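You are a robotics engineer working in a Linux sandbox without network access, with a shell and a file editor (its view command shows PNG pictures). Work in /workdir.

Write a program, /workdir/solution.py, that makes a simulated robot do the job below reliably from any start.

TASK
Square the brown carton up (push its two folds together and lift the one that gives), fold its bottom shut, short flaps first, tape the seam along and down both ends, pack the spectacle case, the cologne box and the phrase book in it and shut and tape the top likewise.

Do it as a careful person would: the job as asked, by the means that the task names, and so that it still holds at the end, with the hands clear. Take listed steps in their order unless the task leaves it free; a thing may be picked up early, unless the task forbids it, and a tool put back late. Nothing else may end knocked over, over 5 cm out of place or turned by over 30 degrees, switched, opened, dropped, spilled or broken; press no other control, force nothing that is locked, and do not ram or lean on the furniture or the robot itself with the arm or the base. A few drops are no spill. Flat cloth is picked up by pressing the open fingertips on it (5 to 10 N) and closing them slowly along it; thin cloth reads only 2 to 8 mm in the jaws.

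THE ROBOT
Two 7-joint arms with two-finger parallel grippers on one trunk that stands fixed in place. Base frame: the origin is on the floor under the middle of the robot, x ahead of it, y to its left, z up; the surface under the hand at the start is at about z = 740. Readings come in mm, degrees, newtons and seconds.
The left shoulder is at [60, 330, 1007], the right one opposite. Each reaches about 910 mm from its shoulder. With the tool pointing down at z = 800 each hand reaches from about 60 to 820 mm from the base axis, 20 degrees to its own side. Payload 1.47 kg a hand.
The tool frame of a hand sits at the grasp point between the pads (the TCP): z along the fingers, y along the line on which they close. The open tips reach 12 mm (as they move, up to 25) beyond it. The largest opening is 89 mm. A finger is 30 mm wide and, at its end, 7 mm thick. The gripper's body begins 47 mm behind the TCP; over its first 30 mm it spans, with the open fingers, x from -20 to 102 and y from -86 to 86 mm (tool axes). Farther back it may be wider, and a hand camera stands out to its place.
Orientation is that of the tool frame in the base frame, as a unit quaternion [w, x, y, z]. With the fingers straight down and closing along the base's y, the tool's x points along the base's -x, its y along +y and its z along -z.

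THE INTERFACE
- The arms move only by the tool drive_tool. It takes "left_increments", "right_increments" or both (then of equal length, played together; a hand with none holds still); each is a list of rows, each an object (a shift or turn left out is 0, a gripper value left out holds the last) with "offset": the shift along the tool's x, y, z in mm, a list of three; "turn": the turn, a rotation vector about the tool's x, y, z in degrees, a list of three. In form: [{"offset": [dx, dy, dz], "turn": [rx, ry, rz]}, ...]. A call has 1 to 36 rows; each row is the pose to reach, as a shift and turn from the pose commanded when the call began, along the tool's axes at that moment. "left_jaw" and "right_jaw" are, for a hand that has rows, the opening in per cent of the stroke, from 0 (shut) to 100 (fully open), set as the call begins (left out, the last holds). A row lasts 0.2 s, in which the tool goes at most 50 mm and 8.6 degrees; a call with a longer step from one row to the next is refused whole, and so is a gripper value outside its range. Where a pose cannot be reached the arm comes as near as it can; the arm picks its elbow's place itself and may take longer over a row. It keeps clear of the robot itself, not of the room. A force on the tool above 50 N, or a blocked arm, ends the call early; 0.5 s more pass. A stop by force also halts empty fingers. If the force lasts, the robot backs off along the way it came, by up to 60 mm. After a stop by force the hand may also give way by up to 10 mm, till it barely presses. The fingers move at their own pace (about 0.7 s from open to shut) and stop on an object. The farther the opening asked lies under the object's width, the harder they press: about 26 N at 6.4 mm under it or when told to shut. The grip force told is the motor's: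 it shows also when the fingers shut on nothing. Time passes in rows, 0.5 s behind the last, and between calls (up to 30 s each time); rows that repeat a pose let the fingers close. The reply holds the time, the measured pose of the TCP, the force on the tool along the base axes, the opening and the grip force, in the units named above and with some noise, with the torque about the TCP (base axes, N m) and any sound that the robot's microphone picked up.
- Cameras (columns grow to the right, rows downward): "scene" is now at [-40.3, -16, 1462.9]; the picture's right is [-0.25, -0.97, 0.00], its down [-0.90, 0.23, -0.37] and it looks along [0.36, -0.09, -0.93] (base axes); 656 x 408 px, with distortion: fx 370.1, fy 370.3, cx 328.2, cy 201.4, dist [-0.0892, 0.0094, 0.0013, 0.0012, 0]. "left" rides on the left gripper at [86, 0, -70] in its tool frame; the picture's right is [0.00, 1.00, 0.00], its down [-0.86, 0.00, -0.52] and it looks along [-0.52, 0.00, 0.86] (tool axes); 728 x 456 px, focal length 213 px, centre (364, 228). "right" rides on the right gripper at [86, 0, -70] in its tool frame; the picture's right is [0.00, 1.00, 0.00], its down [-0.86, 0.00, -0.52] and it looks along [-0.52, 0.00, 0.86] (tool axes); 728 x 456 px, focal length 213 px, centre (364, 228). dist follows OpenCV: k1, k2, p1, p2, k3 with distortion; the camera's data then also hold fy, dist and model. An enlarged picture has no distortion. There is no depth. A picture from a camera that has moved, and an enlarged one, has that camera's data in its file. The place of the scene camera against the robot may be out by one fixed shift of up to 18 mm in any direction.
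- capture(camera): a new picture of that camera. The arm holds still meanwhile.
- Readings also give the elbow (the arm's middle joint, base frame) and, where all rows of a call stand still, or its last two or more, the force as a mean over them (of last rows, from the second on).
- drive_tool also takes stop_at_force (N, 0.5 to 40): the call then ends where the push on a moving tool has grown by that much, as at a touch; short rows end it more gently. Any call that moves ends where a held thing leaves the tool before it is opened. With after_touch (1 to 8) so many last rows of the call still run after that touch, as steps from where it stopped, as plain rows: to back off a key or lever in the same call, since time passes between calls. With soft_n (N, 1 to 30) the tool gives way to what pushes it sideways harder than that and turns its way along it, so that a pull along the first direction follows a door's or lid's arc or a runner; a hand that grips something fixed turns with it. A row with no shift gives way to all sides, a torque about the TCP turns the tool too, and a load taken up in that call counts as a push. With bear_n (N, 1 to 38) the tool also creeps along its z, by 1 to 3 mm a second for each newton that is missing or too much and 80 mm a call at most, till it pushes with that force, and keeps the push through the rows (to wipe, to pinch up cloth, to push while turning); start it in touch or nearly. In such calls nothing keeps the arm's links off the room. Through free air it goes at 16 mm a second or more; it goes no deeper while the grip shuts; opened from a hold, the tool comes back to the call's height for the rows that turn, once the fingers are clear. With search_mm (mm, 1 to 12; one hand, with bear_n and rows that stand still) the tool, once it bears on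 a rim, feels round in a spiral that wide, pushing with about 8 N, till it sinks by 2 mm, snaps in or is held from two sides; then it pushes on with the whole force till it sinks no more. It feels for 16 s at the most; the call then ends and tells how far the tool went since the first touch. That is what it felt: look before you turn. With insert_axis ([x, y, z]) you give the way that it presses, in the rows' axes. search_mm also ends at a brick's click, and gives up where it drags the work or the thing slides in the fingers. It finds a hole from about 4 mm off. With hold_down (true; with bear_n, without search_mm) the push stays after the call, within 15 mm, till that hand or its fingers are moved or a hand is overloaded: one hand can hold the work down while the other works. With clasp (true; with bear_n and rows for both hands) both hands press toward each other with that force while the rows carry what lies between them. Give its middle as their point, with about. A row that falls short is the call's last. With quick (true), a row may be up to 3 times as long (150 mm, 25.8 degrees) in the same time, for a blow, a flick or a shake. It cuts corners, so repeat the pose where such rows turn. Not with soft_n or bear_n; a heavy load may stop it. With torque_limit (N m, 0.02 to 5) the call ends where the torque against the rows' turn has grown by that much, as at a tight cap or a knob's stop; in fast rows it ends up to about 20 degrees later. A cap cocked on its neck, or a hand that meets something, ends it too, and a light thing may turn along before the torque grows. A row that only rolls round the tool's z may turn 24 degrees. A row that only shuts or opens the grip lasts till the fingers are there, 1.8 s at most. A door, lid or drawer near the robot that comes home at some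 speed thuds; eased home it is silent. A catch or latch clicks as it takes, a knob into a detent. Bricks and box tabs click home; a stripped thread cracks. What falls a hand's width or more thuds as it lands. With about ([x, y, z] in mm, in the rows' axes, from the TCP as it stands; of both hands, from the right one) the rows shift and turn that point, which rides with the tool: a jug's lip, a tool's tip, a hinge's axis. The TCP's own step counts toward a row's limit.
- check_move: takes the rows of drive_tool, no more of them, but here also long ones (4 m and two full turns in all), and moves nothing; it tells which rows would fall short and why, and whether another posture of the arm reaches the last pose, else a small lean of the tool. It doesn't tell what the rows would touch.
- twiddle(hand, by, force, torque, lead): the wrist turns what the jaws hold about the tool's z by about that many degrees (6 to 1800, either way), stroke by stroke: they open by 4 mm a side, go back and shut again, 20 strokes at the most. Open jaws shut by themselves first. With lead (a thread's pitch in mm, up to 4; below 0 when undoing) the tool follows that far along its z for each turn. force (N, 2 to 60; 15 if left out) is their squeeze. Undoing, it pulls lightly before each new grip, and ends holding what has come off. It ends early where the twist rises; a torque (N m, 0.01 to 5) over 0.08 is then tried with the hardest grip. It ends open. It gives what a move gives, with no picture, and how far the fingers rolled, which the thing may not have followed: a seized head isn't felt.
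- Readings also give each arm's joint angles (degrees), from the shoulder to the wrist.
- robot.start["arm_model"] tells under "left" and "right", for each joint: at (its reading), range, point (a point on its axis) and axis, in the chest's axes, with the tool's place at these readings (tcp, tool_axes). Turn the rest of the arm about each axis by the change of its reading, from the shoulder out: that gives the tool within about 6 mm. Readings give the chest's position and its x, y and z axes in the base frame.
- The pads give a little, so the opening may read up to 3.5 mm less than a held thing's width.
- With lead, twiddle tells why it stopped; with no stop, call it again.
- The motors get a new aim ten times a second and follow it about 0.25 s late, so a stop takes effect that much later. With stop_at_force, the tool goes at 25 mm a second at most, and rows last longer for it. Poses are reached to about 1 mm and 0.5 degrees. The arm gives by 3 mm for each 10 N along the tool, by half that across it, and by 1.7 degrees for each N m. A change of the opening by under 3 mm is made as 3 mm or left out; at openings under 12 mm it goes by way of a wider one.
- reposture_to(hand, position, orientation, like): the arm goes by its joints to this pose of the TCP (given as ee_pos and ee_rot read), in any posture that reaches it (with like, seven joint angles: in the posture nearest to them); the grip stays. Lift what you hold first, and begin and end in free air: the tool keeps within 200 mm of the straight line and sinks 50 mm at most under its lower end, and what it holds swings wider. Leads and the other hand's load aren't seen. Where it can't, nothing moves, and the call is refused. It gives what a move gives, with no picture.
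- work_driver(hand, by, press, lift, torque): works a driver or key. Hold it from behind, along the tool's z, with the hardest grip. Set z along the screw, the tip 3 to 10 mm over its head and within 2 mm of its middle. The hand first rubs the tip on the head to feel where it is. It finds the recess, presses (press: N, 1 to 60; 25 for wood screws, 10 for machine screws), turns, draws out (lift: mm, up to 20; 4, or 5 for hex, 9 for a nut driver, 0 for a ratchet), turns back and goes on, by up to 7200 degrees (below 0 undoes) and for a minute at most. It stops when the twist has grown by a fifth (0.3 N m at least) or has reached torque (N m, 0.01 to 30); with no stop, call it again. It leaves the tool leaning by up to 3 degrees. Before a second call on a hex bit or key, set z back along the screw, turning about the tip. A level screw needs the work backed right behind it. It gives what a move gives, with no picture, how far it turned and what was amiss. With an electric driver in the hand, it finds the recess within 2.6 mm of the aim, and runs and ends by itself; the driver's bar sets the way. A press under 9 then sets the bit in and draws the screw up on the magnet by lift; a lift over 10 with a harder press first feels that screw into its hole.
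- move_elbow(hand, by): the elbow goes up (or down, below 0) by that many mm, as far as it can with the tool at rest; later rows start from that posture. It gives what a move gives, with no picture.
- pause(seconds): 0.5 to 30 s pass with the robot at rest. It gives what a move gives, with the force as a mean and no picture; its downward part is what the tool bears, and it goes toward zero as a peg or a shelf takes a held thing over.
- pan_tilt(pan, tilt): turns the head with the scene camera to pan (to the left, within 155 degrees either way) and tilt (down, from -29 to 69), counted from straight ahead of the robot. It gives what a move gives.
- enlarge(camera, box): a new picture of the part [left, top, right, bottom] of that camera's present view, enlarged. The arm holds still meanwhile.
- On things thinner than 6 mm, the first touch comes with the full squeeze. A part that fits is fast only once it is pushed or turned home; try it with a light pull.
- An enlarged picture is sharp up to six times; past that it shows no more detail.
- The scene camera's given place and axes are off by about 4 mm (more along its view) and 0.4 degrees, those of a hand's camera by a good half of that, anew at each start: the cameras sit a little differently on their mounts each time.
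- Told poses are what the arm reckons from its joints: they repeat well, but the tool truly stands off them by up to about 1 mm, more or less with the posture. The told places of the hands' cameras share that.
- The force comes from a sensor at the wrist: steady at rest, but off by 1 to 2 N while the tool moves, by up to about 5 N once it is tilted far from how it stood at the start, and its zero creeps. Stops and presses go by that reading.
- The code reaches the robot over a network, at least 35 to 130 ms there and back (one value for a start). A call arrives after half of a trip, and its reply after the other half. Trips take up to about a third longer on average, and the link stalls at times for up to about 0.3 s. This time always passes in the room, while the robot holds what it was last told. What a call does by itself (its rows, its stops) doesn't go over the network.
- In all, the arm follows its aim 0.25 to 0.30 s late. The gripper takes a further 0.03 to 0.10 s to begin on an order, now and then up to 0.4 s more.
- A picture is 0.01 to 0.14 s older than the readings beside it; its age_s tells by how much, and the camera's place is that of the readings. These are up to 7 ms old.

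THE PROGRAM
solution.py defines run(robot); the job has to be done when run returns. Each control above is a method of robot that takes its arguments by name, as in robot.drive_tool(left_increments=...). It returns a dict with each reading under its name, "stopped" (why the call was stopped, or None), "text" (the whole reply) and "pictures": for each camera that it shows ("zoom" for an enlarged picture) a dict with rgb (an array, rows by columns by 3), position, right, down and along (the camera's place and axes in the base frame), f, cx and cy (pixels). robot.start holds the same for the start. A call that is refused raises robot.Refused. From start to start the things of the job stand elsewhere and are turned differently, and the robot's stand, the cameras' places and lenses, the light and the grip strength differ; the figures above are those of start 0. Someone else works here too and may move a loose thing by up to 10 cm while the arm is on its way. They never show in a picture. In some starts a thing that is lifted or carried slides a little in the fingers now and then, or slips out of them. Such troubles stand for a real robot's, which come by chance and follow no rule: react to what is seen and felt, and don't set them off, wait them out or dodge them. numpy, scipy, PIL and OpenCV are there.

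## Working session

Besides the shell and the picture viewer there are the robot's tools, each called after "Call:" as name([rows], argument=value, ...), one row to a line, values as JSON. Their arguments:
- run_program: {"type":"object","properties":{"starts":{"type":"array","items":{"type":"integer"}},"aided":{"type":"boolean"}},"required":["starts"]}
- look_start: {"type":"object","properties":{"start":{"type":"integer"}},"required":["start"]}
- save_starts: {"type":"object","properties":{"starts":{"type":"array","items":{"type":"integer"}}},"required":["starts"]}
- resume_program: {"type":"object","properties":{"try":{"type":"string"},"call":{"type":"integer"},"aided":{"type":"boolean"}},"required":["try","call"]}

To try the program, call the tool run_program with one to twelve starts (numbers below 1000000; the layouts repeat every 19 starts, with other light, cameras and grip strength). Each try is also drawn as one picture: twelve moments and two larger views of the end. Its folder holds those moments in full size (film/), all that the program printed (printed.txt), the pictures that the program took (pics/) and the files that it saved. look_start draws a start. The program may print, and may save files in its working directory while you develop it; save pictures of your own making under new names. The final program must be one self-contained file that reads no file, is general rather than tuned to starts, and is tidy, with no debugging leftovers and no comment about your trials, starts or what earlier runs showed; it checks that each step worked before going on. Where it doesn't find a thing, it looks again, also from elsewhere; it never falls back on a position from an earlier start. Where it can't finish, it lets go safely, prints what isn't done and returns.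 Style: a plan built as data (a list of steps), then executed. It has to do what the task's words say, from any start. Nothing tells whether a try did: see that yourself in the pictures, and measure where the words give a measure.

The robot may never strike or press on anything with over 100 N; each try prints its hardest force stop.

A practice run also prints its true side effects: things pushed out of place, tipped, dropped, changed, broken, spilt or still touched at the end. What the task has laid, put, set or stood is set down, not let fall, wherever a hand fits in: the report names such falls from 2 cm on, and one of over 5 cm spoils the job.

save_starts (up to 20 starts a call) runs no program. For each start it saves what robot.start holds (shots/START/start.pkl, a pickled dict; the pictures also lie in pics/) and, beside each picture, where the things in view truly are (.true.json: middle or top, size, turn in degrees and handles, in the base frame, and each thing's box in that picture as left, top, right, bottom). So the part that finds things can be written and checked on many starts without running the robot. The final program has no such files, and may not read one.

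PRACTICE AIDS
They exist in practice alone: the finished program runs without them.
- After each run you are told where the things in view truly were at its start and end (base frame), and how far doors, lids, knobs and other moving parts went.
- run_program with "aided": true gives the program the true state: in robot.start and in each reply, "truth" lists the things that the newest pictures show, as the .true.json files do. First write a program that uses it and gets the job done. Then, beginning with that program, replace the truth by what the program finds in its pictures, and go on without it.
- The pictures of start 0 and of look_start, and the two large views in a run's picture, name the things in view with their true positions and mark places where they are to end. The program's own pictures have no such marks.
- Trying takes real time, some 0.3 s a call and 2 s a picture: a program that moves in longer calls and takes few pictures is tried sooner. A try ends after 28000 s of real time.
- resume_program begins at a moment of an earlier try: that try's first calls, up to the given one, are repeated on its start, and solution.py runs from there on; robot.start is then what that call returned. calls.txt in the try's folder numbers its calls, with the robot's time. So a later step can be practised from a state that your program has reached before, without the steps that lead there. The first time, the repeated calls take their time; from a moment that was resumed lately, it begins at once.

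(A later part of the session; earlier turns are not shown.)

```bash
cd /workdir; sed -n 1,330p src/6_job.py
```

```text
# ------------------------------------------------------------------ the steps

# Where both arms work on the carton at ease.
SQUARING_PLACE, WORKPLACE, PACKING_PLACE = vec(418, -260), vec(378, -250), vec(378, -210)


def choose_site(things, room, needs, easiest, leeway):
    """Where to work: in easy reach of both arms, and with the other things off the rectangles needs(site)."""
    others = np.vstack([pose.place(rim(name)) for name, pose in things.items()])

    def site_fault(site):
        x, y, _ = site.p
        clear = min(clearance(others, pose, np.outer([1, -1], [*half, 1000])) for pose, half in needs(site))
        off = np.abs(site.p[:2] - easiest) / leeway
        return (fault(clear, 45) + fault(room.back - x - 118, 45) + fault(x - room.front - 55, 45)
                + np.sum(off ** 4 + 0.02 * off ** 2))

    return min((on_table(x, y) for x in range(330, 461, 10) for y in range(-400, -79, 10)), key=site_fault)


class Job:
    def __init__(self, robot):
        self.hands = Hands(robot)
        self.eyes = Eyes(self.hands)
        self.room = Room(200.0, 120.0, 550.0, 120.0)
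        self.carton, self.shape = on_table(450, MIDLINE), 'flat'
        self.things = dict.fromkeys([GUN, *ITEMS], self.carton)    # where the loose things were last seen
        self.places = {}                                           # where things that were taken up came from

    # -- getting about and finding things

    def enter(self, ways, openings):
        """Brings hands to the first poses of their ways, by way of the travel height."""
        self.hands.begin(ways, self.room)
        self.hands.move({hand: way[0] for hand, way in ways.items()}, 45, openings=openings)

    def park(self, *which):
        self.hands.withdraw()
        for hand in which:
            rest = Pose(vec(230, 540 * SIDE[hand], TRAVEL_HEIGHT), DOWN)
            if self.hands.aim[hand].gap(rest)[0] > 10:
                self.enter({hand: [rest]}, {})

    def viewpoints(self):
        """Views of the table from the head, and then from high over each half."""
        self.park(*SIDE)
        for pan, tilt in HEAD_POSES:
            self.hands.call('pan_tilt', pan=pan, tilt=tilt)
            yield self.eyes.view('scene')
        for hand, side in SIDE.items():
            self.enter({hand: [Pose(vec(470, MIDLINE + 230 * side, TRAVEL_HEIGHT), turn(Y, -30) @ DOWN)]}, {hand: STROKE})
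            yield self.eyes.view(hand)

    def look_around(self):
        """Finds the carton and the loose things anew, roughly; gives those that are nowhere to be seen."""
        unseen = [self.shape, *self.things]
        for view in self.viewpoints():
            for name in unseen.copy():
                sighting = find(name, [view], self.things.get(name, self.carton), 800)
                if sighting.misfit < ROUGH_FIT:
                    unseen.remove(name)
                    if name in self.things:
                        self.things[name] = sighting.pose
                    else:
                        self.carton = sighting.pose
            if not unseen:
                break
        return unseen

    def survey(self):
        unseen = self.look_around()
        require(not unseen, 'nowhere to be seen: ' + ', '.join(unseen))
        self.room = find_room(next(self.viewpoints()), self.carton, self.things)

    def home_in(self, name, guess, hover):
        """Keeps hands at hover(pose) till their cameras find the thing where they are aimed."""
        for _ in range(4):
            sighting = find(name, self.eyes.look(hover(guess)), guess, 140)
            require(sighting.misfit < ROUGH_FIT, f'"{name}" is not where it was seen')
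            self.hands.move(hover(sighting.pose))
            distance, angle = guess.gap(sighting.pose)
            if sighting.misfit < GOOD_FIT and distance < 15 and angle < 6:
                return sighting.pose
            guess = sighting.pose
        raise Trouble(f'no steady sight of "{name}"')

    # -- moving by the carton's frame

    def in_base(self, local, carton=None):
        """Ways in the base frame from poses or ways in the carton's, making up for a load that has slid."""
        return {hand: [(carton or self.carton) @ pose @ self.hands.slid(hand) for pose in ([way] if isinstance(way, Pose) else way)]
                for hand, way in local.items()}

    def follow(self, local, step=35, **options):
        return self.hands.move(self.in_base(local), step, **options)

    def feel_way(self, local):
        self.hands.feel_way(self.in_base(local))

    def aim_at_carton(self, hover):
        self.carton = self.home_in(self.shape, self.carton, partial(self.in_base, hover))

    def approach_carton(self, local, openings, height=90):
        """Takes the hands over the first of their poses in the carton's frame, and looks."""
        hover = {hand: way[0].moved(height * Z) for hand, way in local.items()}
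        self.enter(self.in_base({hand: [hover[hand]] + way for hand, way in local.items()}), openings)
        self.aim_at_carton(hover)
        self.hands.tare(*SIDE)

    def carry_carton(self, frames, step, **options):
        """Moves the carton's frame through poses, both hands riding with it."""
        grips = {hand: self.carton.inverse() @ self.hands.aim[hand] for hand in SIDE}
        rows = fill_in([[self.carton] + frames], step, 3)[0]
        touched = self.hands.move({hand: [frame @ grip for frame in rows] for hand, grip in grips.items()}, **options)
        self.carton = frames[-1]
        return touched

    def inward(self):
        return {hand: -side * self.carton.R[:, 1] for hand, side in SIDE.items()}

    # -- checks

    def inspect(self, shape):
        """Views of both ends of the carton, which may have got a new shape."""
        top = max(np.vstack(outline(name))[:, 2].max() for name in (self.shape, shape))
        self.enter(self.in_base({hand: facing_end(hand, top) for hand in SIDE}), dict.fromkeys(SIDE, STROKE))
        return self.eyes.look(SIDE)

    def has_become(self, shape):
        """Whether the carton shows this shape rather than its former one."""
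        views = self.inspect(shape)
        former, new = (find(name, views, self.carton, 140) for name in (self.shape, shape))
        if new.misfit > min(former.misfit, GOOD_FIT):
            return False
        self.carton, self.shape = new.pose, shape
        return True

    def is_taped(self, shape, middle):
        """Whether tape shows all along the seam and down both ends."""
        views, top = self.inspect(shape), middle + LONG_HINGE + HALF_BOARD
        carton = find(shape, views, self.carton, 140).pose
        half = np.array([vec(0, along, top) for along in range(0, 97, 16)]
                        + [vec(0, HALF_LENGTH + HALF_BOARD, top - down) for down in (15, 35)])
        if not all(shows_tape(view, carton, half * vec(1, side, 1)) for view, side in zip(views, SIDE.values())):
            return False
        self.carton, self.shape = carton, shape
        return True

    def is_packed(self, name):
        item = ITEMS[name]
        area = max(area_inside(view, self.carton, item.colour) for view in self.eyes.look(['scene', *SIDE]))
        print('area', area / (item.size[0] * item.size[1]))
        if area < 0.15 * item.size[0] * item.size[1]:
            return False
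        del self.things[name]
        return True

    # -- the carton's body

    def slide_flat(self):
        """Slides the flat carton to where both folds and all later steps have room."""
        hands = self.hands
        goal = choose_site(self.things, self.room, lambda site: [(site, (40, 215))] + [
            (self.carton.toward(site, part), (118, 175)) for part in (0.25, 0.5, 0.75, 1)], SQUARING_PLACE, (60, 150))
        rest = {hand: fingertips(vec(0, 130 * side, 14), from_end(hand, 65), FOLD_OPENING, -FINGER_HALF_WIDTH)
                for hand, side in SIDE.items()}
        self.approach_carton({hand: [pose, self.carton.inverse() @ goal @ pose] for hand, pose in rest.items()},
                             dict.fromkeys(SIDE, FOLD_OPENING), 130)
        self.feel_way({hand: pose.moved(4 * Z) for hand, pose in rest.items()})
        hands.press(dict.fromkeys(SIDE, -Z), 8, 3.5)
        self.carry_carton([goal], 8)
        hands.shift(dict.fromkeys(SIDE, 130 * Z), 15)
        self.aim_at_carton({hand: pose.moved(130 * Z) for hand, pose in rest.items()})
        require(np.all(np.less(self.carton.gap(goal), (30, 8))), 'it did not come along')

    def square_up(self):
        """Pushes the folds together, lifts the left one and bends the creases past square."""
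        hands = self.hands

        def folds(*slopes, gap=0.0):
            knots = [np.linspace(a, b, 9)[1:] for a, b in zip(slopes, slopes[1:])]
            return {hand: [on_folds(hand, *pair, gap) for pair in (np.vstack(knots) if knots else slopes)] for hand in SIDE}

        beside = {hand: on_folds(hand, 0, 0, 9) for hand in SIDE}
        whole = folds((0, 0), (63, 63), (8, 72))
        self.approach_carton({hand: [beside[hand]] + whole[hand] for hand in SIDE},
                             dict.fromkeys(SIDE, FOLD_OPENING), 110)
        self.feel_way({hand: pose.moved(8 * Z) for hand, pose in beside.items()})
        self.follow(beside, 3)
        hands.press(self.inward(), 22, 3.3)
        self.carton = self.carton.moved(np.mean([hands.pose(hand).p - (self.carton @ beside[hand]).p for hand in SIDE], 0)
                                        @ self.carton.R[:, 1] * self.carton.R[:, 1])
        hands.shift({'left': 36 * Z + 2 * self.inward()['left']}, 2)
        self.follow(folds((13, 2), (25, 8)), 6)
        print('span', hands.force('left'), hands.force('right'))
        self.follow(folds((25, 8), (45, 45), (63, 63)), 10)
        hands.wait(15)
        self.follow(folds((63, 63), (45, 41), (8, 72)), 10)
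        hands.shift({hand: -25 * way for hand, way in self.inward().items()}, 3)
        self.carton = self.carton @ Pose(52 * Y, np.eye(3))

    def roll(self, before, after, easiest):
        """Clasps the end walls and gives the carton a quarter turn away from the robot."""
        hands = self.hands
        aloft, gap = 160.0, 32 if self.shape == 'tube' else 18
        site = choose_site(self.things, self.room, lambda site: [(site, (118, 135))], easiest, (40, 65))
        to_site = self.carton.inverse() @ site
        self.approach_carton({hand: [on_end_wall(hand, before, -45, gap)]
                              + [to_site @ on_end_wall(hand, aloft, roll) for roll in sweep(-45, 45, 15)]
                              + [to_site @ on_end_wall(hand, after, 45, 18)] for hand in SIDE},
                             dict.fromkeys(SIDE, CLASP_OPENING), 130)
        self.feel_way({hand: on_end_wall(hand, before, -45, gap) for hand in SIDE})
        self.follow({hand: on_end_wall(hand, before, -45, -2) for hand in SIDE}, 3)
        hands.press(self.inward(), 12, 2.5)
        try:
            self.carry_carton([self.carton.moved(20 * Z), site.moved((aloft - before) * Z)], 10)
            self.carton = self.carton.moved(before * Z)
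            self.carry_carton([self.carton @ turned(Y, 90)], 10)
            require(all(hands.force(hand) @ way < -4 for hand, way in self.inward().items()), 'the carton slipped out')
            hands.shift(dict.fromkeys(SIDE, (after + 9 - aloft) * Z), 10)
        finally:
            self.carton = site
            lowest = min(hands.aim[hand].p[2] for hand in SIDE)
            hands.shift(dict.fromkeys(SIDE, min(TABLE + 35 - lowest, -20) * Z), 1.5, stop_at_force=3)
            hands.shift({hand: -20 * way for hand, way in self.inward().items()}, 4)

    # -- the flaps

    def shut_bottom(self):
        """Folds opposite flaps together; the short ones go far in, so that they stay down."""
        hands = self.hands

        def arcs(on_flap, first, last):
            return {hand: [on_flap(hand, angle) for angle in sweep(first, last, 7)] for hand in SIDE}

        short, long = arcs(on_short_bottom_flap, -22, 150), arcs(on_long_bottom_flap, -22, 86)
        across = {hand: [on_short_bottom_flap(hand, 70).moved(100 * Z), long[hand][0].moved(60 * Z), long[hand][0]]
                  for hand in SIDE}
        self.approach_carton({hand: short[hand] + across[hand] + long[hand] for hand in SIDE},
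                             dict.fromkeys(SIDE, 0))
        self.feel_way({hand: way[0] for hand, way in short.items()})
        self.follow(short)
        peek(self, 'short')
        hands.press({hand: -way for hand, way in self.inward().items()}, 9, 2)
        peek(self, 'spread')
        self.follow(arcs(on_short_bottom_flap, 150, 70))
        self.follow(across, 20)
        peek(self, 'across')
        require(not self.follow(long, stop_at_force=16), 'the long flaps are blocked')
        peek(self, 'long')
        hands.shift(dict.fromkeys(SIDE, -8 * Z), 2)
        peek(self, 'pressed')
        hands.wait(20)
        self.follow(arcs(on_long_bottom_flap, 84, 35))
        hands.shift(dict.fromkeys(SIDE, 60 * Z))

    def shut_top(self):
        """Folds the short flaps, and holds them down till a long flap lies over them."""
        hands = self.hands
        angles = {'left': [*sweep(-22, 55, 7), *np.linspace(60, 99, 7), *[99] * 7],
                  'right': [*sweep(-22, 55, 7), *[55] * 7, *np.linspace(60, 94, 7)]}
        short = {hand: [on_short_top_flap(hand, angle) for angle in angles[hand]] for hand in SIDE}

        def long(hand, first, last):
            return [on_long_top_flap(hand, angle) for angle in sweep(first, last, 7)]

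        wide = {hand: on_long_top_flap(hand, -55).moved(-20 * side * X) for hand, side in SIDE.items()}
        round_corner = [short['left'][-1].moved(vec(0, 25, 45)), short['left'][-1].moved(vec(0, 100, 70)),
                        wide['left'].moved(vec(0, 120, 50)), wide['left']]
        over_the_top = [short['right'][-1].moved(vec(5, 0, 110)), short['right'][-1].moved(vec(40, -50, 110)),
                        wide['right'].at_height(TOP_UP + 190), wide['right']]
        self.approach_carton(in_turn(short, {'left': round_corner + long('left', -55, 56)},
                                     {'right': over_the_top[:2]}, {'left': long('left', 56, 90)},
                                     {'right': over_the_top[2:] + long('right', -55, 90)}),
                             {'left': 0, 'right': STROKE})
        self.feel_way({hand: way[0] for hand, way in short.items()})
        self.follow(short)
        peek(self, 'short')
        hands.shift({'right': -8 * Z}, 3)
        hands.press({'right': -Z}, 16, 2.5)
        self.follow({'left': round_corner}, 20)
        peek(self, 'held')
        require(not self.follow({'left': long('left', -55, 56)}, stop_at_force=16), 'the near long flap is blocked')
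        peek(self, 'near 62')
        self.follow({'right': over_the_top[:2]}, 15)
        peek(self, 'left alone')
        self.follow({'left': long('left', 56, 90)})
        hands.press({'left': -Z}, 14, 2.5)
        peek(self, 'near')
        self.follow({'right': over_the_top[2:]}, 25, openings={'right': 0})
        require(not self.follow({'right': long('right', -55, 86)}, stop_at_force=16), 'the far long flap is blocked')
        hands.shift({'right': -8 * Z}, 2)
        peek(self, 'far')
        hands.wait(20)
        self.follow({hand: long(hand, 84, 35) for hand in SIDE})
        hands.shift(dict.fromkeys(SIDE, 60 * Z))

    def flare_flaps(self):
        """Bends the long flaps outward, so that the gripper's knuckles fit between them."""
        ways = {hand: [inside_long_flap(hand, angle) for angle in sweep(-18, 90, 7)] for hand in SIDE}
        self.approach_carton(ways, dict.fromkeys(SIDE, 0))
        self.feel_way({hand: way[0] for hand, way in ways.items()})
        self.follow(ways)
        self.follow({hand: way[:6:-1] for hand, way in ways.items()})
        self.hands.shift(dict.fromkeys(SIDE, 80 * Z))

    # -- taking things up and setting them down

    def way_to(self, hand, thing, grip):
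        at = thing @ grip.tool
        return [self.hands.arms[hand].in_reach(thing @ grip.hover), at.moved(45 * Z), at]

    def obstacles(self, but):
        """Frames and corners of the carton and the other loose things."""
        return [(self.carton, np.vstack(outline(self.shape))),
                *[(pose, np.vstack([part, part * (X + Y)])) for name, pose in self.things.items() if name != but
                  for part in outline(name)]]

    def cramped(self, name, poses, opening):
        """How badly a hand that goes for a thing through these poses comes near anything else."""
        points = np.vstack([pose.place(part) for pose in poses for part in hand_parts(opening)])
        return (fault(min(clearance(points, *obstacle) for obstacle in self.obstacles(name)), 15)
                + fault((points[:, 2] + 10 - self.room.height(points, 15)).min(), 12))

    def choose_grip(self, name, grips, onward):
        """The fault, the hand and the grip that suit best; onward(hand, grip) gives the poses that follow."""
        self.hands.withdraw()
        choices = []
        for hand, grip in product(SIDE, grips):
```

```bash
cd /workdir; sed -n 330,640p src/6_job.py
```

```text
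        for hand, grip in product(SIDE, grips):
            way = self.way_to(hand, self.things[name], grip)
            choices.append((self.cramped(name, way, grip.wide)
                            + self.hands.fault_of(hand, way + onward(hand, grip), self.room), hand, grip))
        return min(choices, key=lambda choice: choice[0])

    def take(self, name, hand, grip, onward=()):
        """Grips a thing and lifts it a little, in a posture that also suits the onward poses."""
        hands = self.hands
        self.park(OTHER[hand])
        self.enter({hand: [*self.way_to(hand, self.things[name], grip), *onward]}, {hand: grip.wide})
        self.things[name] = self.home_in(name, self.things[name], lambda thing: {hand: self.way_to(hand, thing, grip)[0]})
        way = self.way_to(hand, self.things[name], grip)
        hands.tare(hand)
        hands.feel_way({hand: way[1:]})
        hands.grip(hand, name, grip)
        seen = hands.load.first_seen = self.eyes.load_in_hand() or grip.tool.inverse()
        if abs((seen @ grip.tool).p[0]) > 10 or abs(hands.opening(hand) - grip.width) > 4.5:
            hands.let_go(grip.wide)
            raise Trouble(f'the {name} is not well in the fingers')
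        self.places.setdefault(name, self.things[name])
        hands.move({hand: way[1]}, 15)

    def lower_load(self, pose):
        """Lowers the load toward a pose of the tool till it is felt to stand; gives how much too high it is."""
        hands, hand = self.hands, self.hands.load.hand
        self.eyes.watch_load()
        pose = pose @ hands.slid(hand)
        hands.move({hand: pose.at_height(hands.aim[hand].p[2])})
        if not hands.move({hand: pose.moved(14 * Z)}, 15, stop_at_force=6):
            hands.shift({hand: -30 * Z}, 1.5, stop_at_force=4)
        return hands.pose(hand).p[2] - pose.p[2]

    def put_back(self):
        """Sets whatever is held down in the place that it came from."""
        load = self.hands.load
        if load:
            way = self.way_to(load.hand, self.places[load.name], load.grip)
            self.enter({load.hand: way}, {})
            print('put back at', self.lower_load(way[-1]))
            self.hands.let_go(load.grip.wide)
            self.things[load.name] = self.places.pop(load.name)
            self.hands.shift({load.hand: 50 * Z}, 15)

    # -- the tape

    def lay_strip(self, middle):
        """One strip: up the left end, along the seam, down the right end, cut on the blade."""
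        top = middle + LONG_HINGE + HALF_BOARD
        seam, low = top + ROLLER, top - TAIL
        way_in = [carrying_gun(-AT_WALL - 60, top + 85), carrying_gun(AT_WALL + 35, top + 85), taping(AT_WALL + 40, top, 0)]
        way_out = [taping(-AT_WALL - 20, low + 10, 36), taping(-AT_WALL - 20, top, 30), way_in[0]]
        aside, hover = astride_seam(top + 58, 45).moved(-100 * X), astride_seam(top + 58, -55)
        ways = in_turn({'right': way_in, 'left': [aside] * 3}, {'left': [hover, astride_seam(top, -55)]},
                       {'right': [taping(AT_WALL + 12, low, 0), taping(AT_WALL, seam, 0), taping(80, seam, 0)]},
                       {'left': [hover, aside]}, {'right': [taping(20, seam, 33), taping(-80, seam, 55)]},
                       {'left': [astride_seam(top + 50, 62), astride_seam(top, 62)]},
                       {'right': [taping(-AT_WALL, seam, 55), taping(-AT_WALL, low, 55)] + way_out})
        self.enter(self.in_base(ways), {'left': 0})
        self.follow({'right': way_in[1]}, 25)
        try:
            self.feel_way({'right': way_in[2]})
            self.aim_at_carton({'left': aside, 'right': way_in[2]})
            self.follow({'left': hover})
            self.hands.set_jaws({'left': STROKE})
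            self.hands.tare(*SIDE)
            self.pin_flaps(top, -55)
            require(np.all(np.less(self.eyes.watch_load(), (20, 15))), 'the tape gun has slid too far')
            self.follow({'right': way_in[2]}, 15)
            seam += self.tape_left_end(top)
            self.follow({'left': astride_seam(top + 25, -55)}, 10)
            self.follow({'left': [hover, hover, aside]}, 20, openings={'left': 0})
        except Trouble:
            # The arms are crossed here, and part only the way they came.
            self.hands.ease_off()
            self.hands.shift({'left': 45 * Z, 'right': 20 * Z}, 15)
            self.follow({'left': aside}, 20, openings={'left': 0})
            self.follow({'right': way_in[::-1]}, 20)
            raise
        self.follow({'right': [taping(place, seam, np.interp(place, [-20, 80], [55, 0]), -9 * Z)
                               for place in sweep(76, -80, 6)]}, 12)
        peek(self, 'seam')
        self.follow({'left': astride_seam(top + 50, 62)}, openings={'left': STROKE})
        self.pin_flaps(top, 62)
        self.tape_right_end(top, seam)
        self.follow({'right': way_out}, 15)
        self.follow({'left': astride_seam(top + 40, 62)}, 10)

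    def pin_flaps(self, top, along):
        """The left hand holds both long flaps down, and the carton in its place."""
        self.follow({'left': astride_seam(top + 2, along)}, 6)
        self.hands.press({'left': -Z}, 17, 3.5)

    def tape_left_end(self, top):
        """Rolls up the wall and onto the top; gives how much higher than reckoned the roller bears there."""
        hands, along, seam = self.hands, self.carton.R[:, 1], top + ROLLER
        self.follow({'right': [taping(AT_WALL + gap, top - TAIL, 0) for gap in (12, 0)]}, 15)
        hands.press({'right': -along}, 8, 0.8, 45)
        hands.shift({'right': (TAIL - 12) * Z}, 4)
        peek(self, 'wall 1')
        hands.shift({'right': (10 + ROLLER) * Z}, 3)
        peek(self, 'up')
        for lift in range(-1, 8, 2):
            self.follow({'right': [taping(AT_WALL - 24, seam + lift, 0)] * 3}, 3)
            if hands.force('right') @ along < 2.8:
                break
        print('lift', lift)
        peek(self, 'in')
        hands.press({'right': -Z}, 10, 3.5)
        peek(self, 'pressed')
        hands.shift({'right': -16 * along}, 4)
        peek(self, 'corner')
        require(hands.force('right') @ along < 4, 'the roller is caught on the corner')
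        return hands.aim['right'].p[2] - self.in_base({'right': taping(0, seam, 0, -10 * Z)})['right'][0].p[2]

    def tape_right_end(self, top, seam):
        """Rolls over the edge and down the wall, and tilts the blade into the tape."""
        self.follow({'right': [taping(-AT_WALL, seam, 55, -9 * Z), *[taping(-AT_WALL - 10, top + up, 55) for up in (4, -8)]]}, 4)
        peek(self, 'corner 2')
        self.hands.press({'right': self.carton.R[:, 1]}, 8, 0.8, 45)
        self.hands.shift({'right': (12 - TAIL) * Z}, 4)
        peek(self, 'wall 2')
        self.follow({'right': [taping(-AT_WALL, top - TAIL, lean, 4 * Y) for lean in sweep(55, 36, 2)]})
        peek(self, 'cut')

    # -- packing

    def draw_clear(self, name, grips):
        """Draws a thing that is too far off or too hemmed in for its grip to a better place, with a fingertip."""
        hands, thing = self.hands, self.things[name]
        shoulders = {hand: hands.arms[hand].points[1] * (X + Y) + TABLE * Z for hand in SIDE}
        hand = min(SIDE, key=lambda hand: np.linalg.norm(thing.p - shoulders[hand]))

        def way_fault(way):
            swept = np.vstack([thing.moved(part * way).place(rim(name)) for part in (0.25, 0.5, 0.75, 1)])
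            end = thing.moved(way)
            x, y, _ = end.p
            return (fault(min(clearance(swept, *obstacle) for obstacle in self.obstacles(name)), 15)
                    + min(self.cramped(name, self.way_to(hand, end, grip), grip.wide + 30) for grip in grips)
                    + fault(720 - np.linalg.norm(end.p - shoulders[hand]), 150)
                    + fault(min(x - self.room.front, self.room.left - y) - 30, 60))

        way = min((turn(Z, angle) @ X * length for angle in range(0, 360, 20) for length in (60, 100)), key=way_fault)
        outward = thing.p - shoulders[hand]
        R = axes(np.interp(np.linalg.norm(outward), [450, 700], [0, 0.7]) * unit(outward) - Z, outward)

        def over(thing, height):
            return fingertips(thing.p + (ITEMS[name].size[2] + height) * Z, R, 0, -FINGER_HALF_WIDTH)

        self.park(OTHER[hand])
        self.enter({hand: [over(thing, 100), over(thing, 0), over(thing.moved(way), 0)]}, {hand: STROKE})
        thing = self.home_in(name, thing, lambda thing: {hand: over(thing, 100)})
        hands.set_jaws({hand: 0})
        hands.tare(hand)
        hands.feel_way({hand: over(thing, 6)})
        hands.press({hand: -Z}, 6, 3.5)
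        hands.shift({hand: way}, 6)
        hands.shift({hand: 100 * Z}, 10)
        hands.set_jaws({hand: STROKE})
        self.things[name] = self.home_in(name, thing.moved(way), lambda thing: {hand: over(thing, 100)})

    def pack(self, name):
        hands = self.hands
        grips, seated = grips_for(ITEMS[name])
        above = seated.at_height(235)

        def onward(hand, grip):
            lifted = hands.arms[hand].in_reach((self.things[name] @ grip.tool).at_height(TABLE + 235))
            return [*by_the_far_side(lifted, self.carton @ above), self.carton @ seated]

        for draws_left in (2, 1, 0):
            badness, hand, grip = self.choose_grip(name, grips, onward)
            print('pack fault', badness)
            if badness < 1.5 or not draws_left:
                break
            self.draw_clear(name, grips)
        self.take(name, hand, grip, onward(hand, grip))
        hands.move({hand: onward(hand, grip)[:-1]}, 22)
        self.aim_at_carton({hand: above})
        too_high = self.lower_load(self.carton @ seated)
        print('seated at', too_high)
        require(too_high < 12, f'the {name} does not go in')
        hands.let_go(grip.width + 7)
        hands.shift({hand: (above.p[2] - seated.p[2]) * Z}, 15)

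    # -- when something has gone wrong

    def lay_out(self, name):
        """Lifts the tape gun by its tail till it hangs, and lays it out in its place, right side up."""
        hands, place = self.hands, self.places[GUN]

        def onward(hand, grip):
            upright = turn(Z, 0 if name == GUN else 180) @ grip.tool.R
            down = [place @ laying_out(slope, upright) for slope in sweep(78, 0, 6)]
            tail, in_reach = self.things[name] @ grip.tool, hands.arms[hand].in_reach
            height = TABLE + (340 if tail.p[1] < self.carton.p[1] - 220 else 520)
            over = Pose(down[0].p, place.R @ upright)
            return [*by_the_far_side(*(in_reach(pose.at_height(height)) for pose in (tail, over))), down[0].moved(30 * Z), *down]

        _, hand, grip = self.choose_grip(name, tail_grips(name), onward)
        self.take(name, hand, grip, onward(hand, grip))
        way = onward(hand, grip)
        hands.move({hand: way[:4]}, 20, 5)
        peek(self, 'hangs')
        hands.move({hand: way[4]}, 2, stop_at_force=3)
        peek(self, 'touch')
        hands.move({hand: way[5:]}, 10)
        peek(self, 'lies')
        hands.let_go(grip.wide)
        hands.shift({hand: 60 * Z}, 15)
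        del self.things[name]
        self.things[GUN] = place

    def retrieve_gun(self):
        """Finds the tape gun after it has slipped out, whichever way up, and puts it back."""
        sightings = ((name, find(name, [view], self.places[GUN], 800)) for view in self.viewpoints() for name in (GUN, OVERTURNED))
        name, sighting = next((pair for pair in sightings if pair[1].misfit < CLOSE_FIT), (None, None))
        require(name, 'the tape gun is nowhere to be seen')
        self.things = {other: pose for other, pose in self.things.items() if other in ITEMS} | {name: sighting.pose}
        way = self.way_to('right', sighting.pose, TAPING_GRIP)
        if name == OVERTURNED or self.cramped(name, way, TAPING_GRIP.wide) + self.hands.fault_of('right', way, self.room) > 1.5:
            self.lay_out(name)
        self.take(GUN, 'right', TAPING_GRIP)
        self.put_back()

    def recover(self):
        """Gets back to empty hands, the tape gun in its place and a known table."""
        self.hands.back_out()
        self.put_back()
        if GUN in self.places:
            self.retrieve_gun()
        self.look_around()

    def let_go_anywhere(self):
        load = self.hands.load
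        if load:
            self.lower_load(self.hands.aim[load.hand].at_height(TABLE + 30))
            self.hands.let_go(load.grip.wide)

    def give_up(self):
        for measure in (self.hands.back_out, self.put_back, self.let_go_anywhere, partial(self.park, *SIDE)):
            with suppress(Trouble):
                measure()


# ------------------------------------------------------------------ the plan

ATTEMPTS = 6


class Step(NamedTuple):
    title: str
    actions: list
    check: Callable = None    # tells whether the step's goal is reached, where the actions do not see to that


def make_plan(job):
    def carton_step(title, shape, action, *arguments):
        return Step(title, [partial(action, *arguments)], partial(job.has_become, shape))

    def tape_step(title, shape, middle):
        return Step(title, [partial(job.take, GUN, 'right', TAPING_GRIP), partial(job.lay_strip, middle), job.put_back],
                    partial(job.is_taped, shape, middle))

    return [
        Step('find the things', [job.survey]),
        Step('slide the flat carton clear', [job.slide_flat]),
        carton_step('square the carton up', 'tube', job.square_up),
        carton_step('stand it bottom up', 'upended', job.roll, LYING, BOTTOM_UP, WORKPLACE),
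        carton_step('fold the bottom shut', 'bottom folded', job.shut_bottom),
        tape_step('tape the bottom', 'bottom taped', BOTTOM_UP),
        carton_step('lay it on its side', 'on its side', job.roll, BOTTOM_UP, LYING, WORKPLACE),
        carton_step('stand it top up', 'open', job.roll, LYING, TOP_UP, PACKING_PLACE),
        carton_step('spread the top flaps', 'flared', job.flare_flaps),
        *[Step(f'pack the {name}', [partial(job.pack, name)], partial(job.is_packed, name)) for name in ITEMS],
        carton_step('fold the top shut', 'top folded', job.shut_top),
        tape_step('tape the top', 'top taped', TOP_UP),
        Step('take the hands clear', [partial(job.park, *SIDE)]),
    ]


def carry_out(job, step):
    """Tries a step till it has worked; tells whether it has."""
    for attempt in range(ATTEMPTS):
        try:
            if attempt:
                job.recover()
                if step.check and step.check():
                    return True
            for action in step.actions:
                action()
            require(not step.check or step.check(), 'it does not look done')
            return True
        except (Trouble, ValueError) as trouble:
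            print(f'Could not {step.title}: {trouble}.')
    return False


def run(robot):
    job = Job(robot)
    plan = make_plan(job)
    for number, step in enumerate(plan):
        if not carry_out(job, step):
            job.give_up()
            print('Not done: ' + '; '.join(left.title for left in plan[number:]) + '.')
            return
```

```bash
cd /workdir; cat dev/hooks.py; echo -----; cat dev/build; echo -----; cat dev/m; echo ----; cat dev/x_drop.py; echo ----; cat dev/x_flip.py; cat dev/do; cat dev/pic.py
```

```text
# ======================= dev hooks
import os, builtins, json, time, traceback, pickle
_log = open('log.txt', 'w'); np.set_printoptions(precision=1, suppress=True, linewidth=170)
def print(*a): builtins.print(*a, file=_log, flush=True)
_call = Hands.call; _truth = open('truth.jsonl', 'w'); Hands.n = 0; VERBOSE = False; PEEK = 1
def _state(t):
    t = {x['name'].replace('brown carton ', ''): x for x in t}; g = lambda n: str(int(t[n]['now'])) if n in t else '?'; W = ('left', 'right', 'front', 'back')
    c = t.get('brown carton')
    return f"wall {g('left wall')} {g('right wall')} B " + ' '.join(g(w + ' bottom flap') for w in W) + ' T ' + ' '.join(g(w + ' top flap') for w in W) + (f" {[int(v) for v in c['centre']]} {c['yaw']:.0f} {c['tilt']}" if c else '')
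def _logged(self, name, **k):
    try: r = _call(self, name, **k)
    except Trouble as t: print(f'   {Hands.n} REFUSED', str(t)[:200]); raise
    Hands.n += 1; Hands.moved |= name != 'capture'
    for sounds in re.findall(r'heard:(.*)', r['text']): _heard.extend(w[0] for w in re.findall(r'[a-z]+', sounds) if w in ('rip', 'snap'))
    if name == 'capture': _caps[k['camera']] += 1; _T.update({t['name'].replace('brown carton ', ''): t for t in r.get('truth') or []})
    for l in r['text'].split('\n'):
        key = l.split(':')[0]
        if not (key.startswith(('left_', 'right_', 'chest', 'head p', 'time', 'taken', 'stops so far', 'hardest press')) or 'joints allow' in key or 'cy of its own' in l or 'as was asked' in l or l in ('heard: rip', 'heard: snap') or 'tool changed' in l or l == 'every row is in reach') and l.strip(): print(f'   {Hands.n} >>', l[:170])
    if r.get('truth') and name in ('capture', 'enlarge'): _truth.write(json.dumps({'n': Hands.n, 'time': r.get('time'), 'truth': r['truth']}) + '\n'); _truth.flush()
    if name == 'reposture_to': print(f"   {Hands.n} {k['hand'][0]} q", np.array(r[k['hand'] + '_joint angles']).astype(int), *(['like', np.array(k['like']).astype(int)] if np.abs(np.array(r[k['hand'] + '_joint angles']) - k['like']).max() > 10 else []), f'fault {Arm.last:.2f}')
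    if VERBOSE and name == 'drive_tool':
        for h in SIDE:
            if h + '_increments' in k: print(f'   {Hands.n} {h[0]}', self.pose(h).p, 'F', self.force(h), 'w', self.opening(h), *([self.joints(h).astype(int)] if VERBOSE > 1 else []))
    return r
Hands.call = _logged
_plan = Hands.rank_postures
def _plan2(self, *a):
    r = _plan(self, *a); Arm.last = r[1].min(); return r
Hands.rank_postures = _plan2
_view = Eyes.view; _find = find; _T = {}; _looks = open('looks.jsonl', 'w'); _caps = dict.fromkeys(('left', 'right', 'scene'), 0)
def _view2(self, cam, hidden=()):
    if Hands.moved: _T.clear()
    Hands.moved = False; v = _view(self, cam, hidden); v.cam = cam; v.n = Hands.n; v.shot = _caps[cam]; v.reply = {k: v for k, v in self.hands.reply.items() if k.endswith(('angles', 'width', 'ee_pos', 'ee_rot'))}; v.load = self.hands.load and self.hands.load.name; return v
Eyes.view = _view2; Hands.moved = True
def _true(name, pose):
    t = _T; g = lambda n: np.array(t[n]['centre'])
    if name in ITEMS or name == 'tape gun':
        n = 'red tape gun' if name == 'tape gun' else name
        if n not in t: return None
        return (g(n) - pose.place(vec(-141.5, 50.2, 0) if name == 'tape gun' else 0 * Y))[:2], (t[n]['yaw'] - pose.yaw + 45) % 90 - 45
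    if 'brown carton' not in t: return None
    dy = t['brown carton']['yaw'] + 90 - pose.yaw
    if name == 'flat': return (g('brown carton') - pose.place(70 * Y))[:2], dy
    for a, b in (('left wall', 'right wall'), ('brown carton', 'back wall')):
        if a in t and b in t: return ((g(a) + g(b)) / 2 - pose.p)[:2], dy
def find(name, views, guess, reach):
    s = _find(name, views, guess, reach); e = _true(name, s.pose); cams = ''.join(v.cam[0] for v in views)
    print(f'   see {name} [{cams}] at', s.pose.p[:2], f'{s.pose.yaw:.1f} bend {s.bend:.0f} misfit {s.misfit:.2f} moved {guess.gap(s.pose)[0]:.0f}', *(['err', -e[0], f'{-e[1]:.1f}'] if e else []))
    _looks.write(json.dumps({'shots': [[v.cam, v.shot] for v in views], 'n': Hands.n, 'load': views[0].load, 'reply': views[0].reply, 'shape': name, 'guess': [*guess.p[:2], guess.yaw], 'reach': reach, 'true': e and [*(s.pose.p[:2] + e[0]), s.pose.yaw + e[1]]}) + '\n'); _looks.flush()
    return s
_fih = find_in_hand
def find_in_hand(name, view, tool, grip):
    s = _fih(name, view, tool, grip); o = tool.inverse() @ s.pose @ grip
    t = [t for n, t in _T.items() if n.endswith(name)]
    print(f'   inhand {name}', o.p, f'{turn_between(np.eye(3), o.R)[1]:.1f} misfit {s.misfit:.2f}', *(['true centre', tool.inverse().place(np.array(t[0]['centre']))] if t else []))
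    return s
_st = shows_tape
def shows_tape(view, carton, points):
    across = carton.place(points[:, None] + np.outer([-12, -6, 6, 12, -52, -42, 42, 52], X)); tint = view.sample(view.distance['card'] - view.distance['tape'], across)
    print('   tape', view.cam, (100 * (np.median(tint[:, :4], 1) - np.median(tint[:, 4:], 1))).astype(int)); return _st(view, carton, points)
def _inhand(job):
    load = job.hands.load
    if load:
        t = [t for t in job.hands.call('capture', camera=load.hand).get('truth') or [] if t['name'].endswith(load.name)]
        if t:
            o = job.hands.pose(load.hand).inverse().place(np.array(t[0]['centre'])); first = _held.setdefault(id(load), (o, load))[0]
            if np.linalg.norm(o - first) > 4: print('   SLID', load.name, o - first); _held[id(load)] = (o, load)
_held = {}; _heard = []
def peek(job, tag=''):
    if PEEK == 0 and tag != '':
        if tag == 'cut': print('   heard', ''.join(_heard)); _heard.clear()
        elif job.hands.load: _heard.append('|')
        return
    _inhand(job)
    r = job.hands.call('capture', camera='scene')
    if r.get('truth'): print('   peek', tag, _state(r['truth']), *(['FL', job.hands.force('left'), 'FR', job.hands.force('right'), ''.join(_heard)] if tag != '' else []))
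def _save(job, i):
    f = lambda p: [*p.p[:2], p.yaw]
    json.dump({'n': Hands.n, 'shape': job.shape, 'things': {n: f(p) for n, p in job.things.items()}, 'places': {n: f(p) for n, p in job.places.items() if n == GUN}, 'room': list(map(float, job.room)), 'carton': f(job.carton)}, open(f'state{i}.json', 'w'))
def _traced(f):
    def g():
        try: return f()
        except (Trouble, ValueError): print('   at', [f'{f.name}:{f.lineno}' for f in traceback.extract_tb(__import__('sys').exc_info()[2])][1:], 'call', Hands.n); raise
    return g
_carry_out = carry_out; _make_plan = make_plan; SPAN = [0, 99]
def make_plan(job):
    plan = [s._replace(actions=[_traced(a) for a in s.actions], check=s.check and _traced(s.check)) for s in _make_plan(job)]
    job.recover = _traced(job.recover); job.titles = [s.title for s in plan]; _save(job, SPAN[0])
    return plan[SPAN[0]:SPAN[1]] + [Step('extra', [partial(f, job)]) for f in EXTRA]
EXTRA = []
def carry_out(job, step):
    i = job.titles.index(step.title) if step.title in job.titles else 98
    print(f'== {i} {step.title} call {Hands.n} t {job.hands.reply["time"]:.0f}')
    ok = _carry_out(job, step); peek(job); _save(job, i + 1)
    if i == 0: print('   room', np.array(job.room))
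    return ok
def resume(first, last, state, model):
    SPAN[:] = first, last; init = Job.__init__
    def f(self, robot):
        robot.start = {**robot.start, **model} if state else robot.start
        if 'left_ee_pos' not in robot.start: robot.start = {**robot.start, **robot.pause(seconds=.5)}
        init(self, robot)
        if state:
            Hands.n = state['n']; self.things = {n: on_table(*v) for n, v in state['things'].items()}; self.room = Room(*state['room'])
            self.places = {n: on_table(*v) for n, v in state.get('places', {}).items()}; self.carton = on_table(*state['carton']); self.shape = state.get('shape')
    Job.__init__ = f
-----
#!/usr/bin/env python3
"""build [final] [truth] [v|vv] [from=RUN:STEP] [to=STEP] [extra=file]"""
import sys,glob,json,pickle,os
os.chdir('/workdir'); A=dict((a.split('=')+[1])[:2] for a in sys.argv[1:])
parts=sorted(glob.glob('src/*.py'))
s=''.join(open(p).read() for p in parts)
if 'truth' in A: s+=open('dev/truth_eyes.py').read()
if 'final' not in A:
    s+=open('dev/hooks.py').read()
    if 'v' in A or 'vv' in A: s+='VERBOSE = %d\n'%(2 if 'vv' in A else 1)
    if 'quiet' in A: s+='PEEK = 0\n'
    first,state,model=0,None,None
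    if 'from' in A:
        run,first=map(int,A['from'].split(':')); d=glob.glob(f"runs/{run:03d}_start{A.get('s','*')}")[0]; state=json.load(open(f'{d}/state{first}.json'))
        st=pickle.load(open('shots/%d/start.pkl'%(int(d.split('start')[1])%19),'rb')); model={k:st[k] for k in('arm_model','chest position','chest axes')}
        print('resume',os.path.basename(d),state['n'])
    s+=f"resume({first}, {int(A.get('to',99))}, {state!r}, {model!r})\n"
    if 'extra' in A: s+=open(A['extra']).read()
open('solution.py','w').write(s); compile(s,'solution.py','exec')
-----
#!/usr/bin/env python3
"""m FIRST [LAST] [s=START] [n=MAXLINES]: short summary of runs (only the unusual lines)"""
import sys,glob,re
O=dict(a.split('=') for a in sys.argv[1:] if '=' in a); P=[a for a in sys.argv[1:] if '=' not in a]
a=int(P[0]); b=int(P[1]) if len(P)>1 else 9999; N=int(O.get('n',14))
for d in sorted(glob.glob('/workdir/runs/*'),key=lambda d:(int(d.split('/')[-1].split('_')[0]),d)):
    n=int(d.split('/')[-1].split('_')[0])
    if not a<=n<=b or ('s' in O and d.split('start')[1] not in O['s'].split(',')): continue
    try: L=open(d+'/log.txt').read().split('\n')
    except FileNotFoundError: print(d,'no log'); continue
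    step=''; out=[]; heard=[]; first=None
    for i,l in enumerate(L):
        s=l.strip(); add=lambda t:out.append(f' [{step}] '+re.sub(r' +',' ',t))
        if l.startswith('=='): step=l.split()[1]; continue
        m=re.search(r' fault (-?[\d.]+)$',l)
        if m and not s.startswith('pack'):
            if float(m[1])>1.3: add(s[:100])
        elif s.startswith('see '):
            mis=float(re.search(r'misfit ([\d.]+)',s)[1]); mv=int(re.search(r'moved (\d+)',s)[1]); e=re.search(r'err \[(.*)\] (\S+)',s)
            big=e and (max(abs(float(v)) for v in e[1].split())>(25 if '[s]' in s else 9) or abs(float(e[2]))>(6 if '[s]' in s else 3))
            former=L[i+1].strip().startswith('see ') and '[lr]' in s and L[i+1].split('[')[0]!=l.split('[')[0] and '[lr]' in L[i+1]
            if former:
                m2=float(re.search(r'misfit ([\d.]+)',L[i+1])[1])
                if mis<m2+.02: add(f'close call {mis} vs {m2} '+s[:20])
            elif mis>.17 or big or (mv>35 and step!='0'): add(s[:120])
        elif s.startswith('inhand'):
            v=[float(x) for x in re.search(r'\[(.*?)\]',s)[1].split()]; ang=float(re.search(r'\] (\S+) misfit',s)[1]); mis=float(re.search(r'misfit ([\d.]+)',s)[1])
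            if mis>.17 or abs(v[0])>8 or abs(ang)>(5 if 'gun' in s else 8): add(s[:100])
        elif s.startswith('heard'): heard.append(s[6:])
        elif s.startswith('tape '):
            if min(map(int,re.findall(r'-?\d+',s)))<45: add(s)
        elif s.startswith('area'):
            if 0<float(s[5:])<.5: add(s[:10])
        elif s.startswith(('put back at','seated at')):
            if abs(float(s.split()[-1]))>7: add(s[:18])
        elif s.startswith('pack fault'):
            if float(s.split()[-1])>1: add(s[:16])
        elif s.startswith('lift'):
            if s!='lift -1': add(s)
        elif s.startswith("at ["): add(re.sub(r"[\[\]',]",'',s)[:90])
        elif 'held thing left' in l or 'heard: rip' in l or s.startswith(('width','sunk','room','end pic','span','peek')): pass
        elif s: add(s.replace('(the readings are from after the stop)','').replace('the force on the tool passed its limit','limit').split('; the commanded')[0][:130])
    print('#####',d.split('/')[-1],'step',step,*heard)
    print('\n'.join(out[:N])+(f'\n ... {len(out)-N} more' if len(out)>N else ''))
----
import random
_play = Hands.play; _rng = random.Random()
BUDGET = {'gun': _rng.uniform(0, 5000), 'item': _rng.uniform(0, 2400)}
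def _play2(self, rows, openings=None, **options):
    load = self.load; kind = load and ('gun' if load.name == GUN else 'item' if load.name in ITEMS else None)
    if kind in BUDGET and load.hand in rows and load.first_seen:
        way = [self.aim[load.hand]] + rows[load.hand]
        for i, (a, b) in enumerate(zip(way, way[1:])):
            BUDGET[kind] -= a.gap(b)[0]
            if BUDGET[kind] < 0:
                del BUDGET[kind]
                _play(self, {h: r[:i + 1] for h, r in rows.items()}, openings, **options)
                print('INJECT', load.name, 'at', self.aim[load.hand].p.astype(int), 'call', Hands.n + 2)
                self.set_jaws({load.hand: load.opening + 7}); self.set_jaws({load.hand: load.grip.tight})
                return _play(self, {h: r[i:] for h, r in rows.items()}, None, **options)
    return _play(self, rows, openings, **options)
Hands.play = _play2
----
def gunpeek(job, tag):
    r = job.hands.call('capture', camera='scene'); t = [t for t in r.get('truth') or [] if 'gun' in t['name']]
    r = job.hands.call('capture', camera='right'); t += [t for t in r.get('truth') or [] if 'gun' in t['name']]
    h = job.hands
    print('   gun', tag, *([t[0]['centre'], t[0]['yaw'], t[0]['tilt'], 'in tool', h.pose('right').inverse().place(np.array(t[0]['centre']))] if t else []), 'F', h.force('right'), 'w', h.opening('right'), h.pose('right').p)
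peek = lambda job, tag='': gunpeek(job, tag)
def exp(job):
    job.places[GUN] = job.things[GUN]; job.shape = 'bottom folded'; print('home', job.places[GUN].p, job.places[GUN].yaw)
    job.recover()
EXTRA.append(exp)
#!/bin/bash
# run a python edit script from stdin with ed.py loaded
cd /workdir/dev && python3 -c "from ed import *
import sys; exec(sys.stdin.read())"
import json, numpy as np, cv2
from PIL import Image
def load(path):
    d=json.load(open(path[:-4]+'.json')); d={k:(np.array(v) if isinstance(v,list) else v) for k,v in d.items()}
    d['rgb']=np.array(Image.open(path).convert('RGB')); return d
def ray(c,uv):
    uv=np.atleast_2d(np.asarray(uv,float)); fy=c.get('fy',c['f'])
    if 'dist' in c and c['dist'] is not None:
        K=np.array([[c['f'],0,c['cx']],[0,fy,c['cy']],[0,0,1.]])
        xy=cv2.undistortPoints(uv[:,None,:],K,np.asarray(c['dist'],float))[:,0]
    else: xy=(uv-[c['cx'],c['cy']])/[c['f'],fy]
    return xy[:,:1]*c['right']+xy[:,1:]*c['down']+c['along']
def onz(c,uv,z):
    d=ray(c,uv); return c['position']+d*((z-c['position'][2])/d[:,2:])
def proj(c,P):
    Q=np.atleast_2d(P)-c['position']; z=Q@c['along']; x=Q@c['right']/z; y=Q@c['down']/z
    if 'dist' in c and c['dist'] is not None:
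        k1,k2,p1,p2,k3=c['dist']; r2=x*x+y*y; g=1+k1*r2+k2*r2*r2+k3*r2**3
        x,y=x*g+2*p1*x*y+p2*(r2+2*x*x), y*g+p1*(r2+2*y*y)+2*p2*x*y
    return np.c_[x*c['f']+c['cx'],y*c.get('fy',c['f'])+c['cy']]
def tri(obs):
    A=np.zeros((3,3)); b=np.zeros(3)
    for c,uv in obs:
        d=ray(c,uv)[0]; d/=np.linalg.norm(d); M=np.eye(3)-np.outer(d,d); A+=M; b+=M@c['position']
    return np.linalg.solve(A,b)
def sheet(paths,out,cols=3,w=600):
    ims=[]
    for p in paths:
        im=np.array(Image.open(p).convert('RGB')); im=cv2.resize(im,(w,int(w*456/728)),interpolation=cv2.INTER_AREA)
        cv2.putText(im,p.split('/')[-1][:-4],(4,14),0,0.5,(255,255,0),1); ims.append(im)
    while len(ims)%cols: ims.append(ims[0]*0)
    Image.fromarray(np.vstack([np.hstack(ims[i:i+cols]) for i in range(0,len(ims),cols)])).save(out)
if __name__=='__main__':
    import sys,glob
    run=sys.argv[1]; run=glob.glob(f'/workdir/runs/{int(run):03d}_*')[0]
    cols=int(sys.argv[2]); w=int(sys.argv[3])
    ps=sorted(glob.glob(run+'/pics/*.png'))
    sel=sys.argv[4:]
    def ok(p):
        n=p.split('/')[-1]; k=int(n.split('_')[0])
        if not sel: return k>0
        kinds=[s for s in sel if s.isalpha()]; rs=[s for s in sel if not s.isalpha()]
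        if kinds and not any(s in n for s in kinds): return False
        if not rs: return k>0
        return any((int(s.split('-')[0])<=k<=int(s.split('-')[-1])) for s in rs)
    ps=[p for p in ps if ok(p)]; print(len(ps),[p.split('/')[-1][:-4] for p in ps])
    sheet(ps,'/tmp/s.png',cols,w)
```

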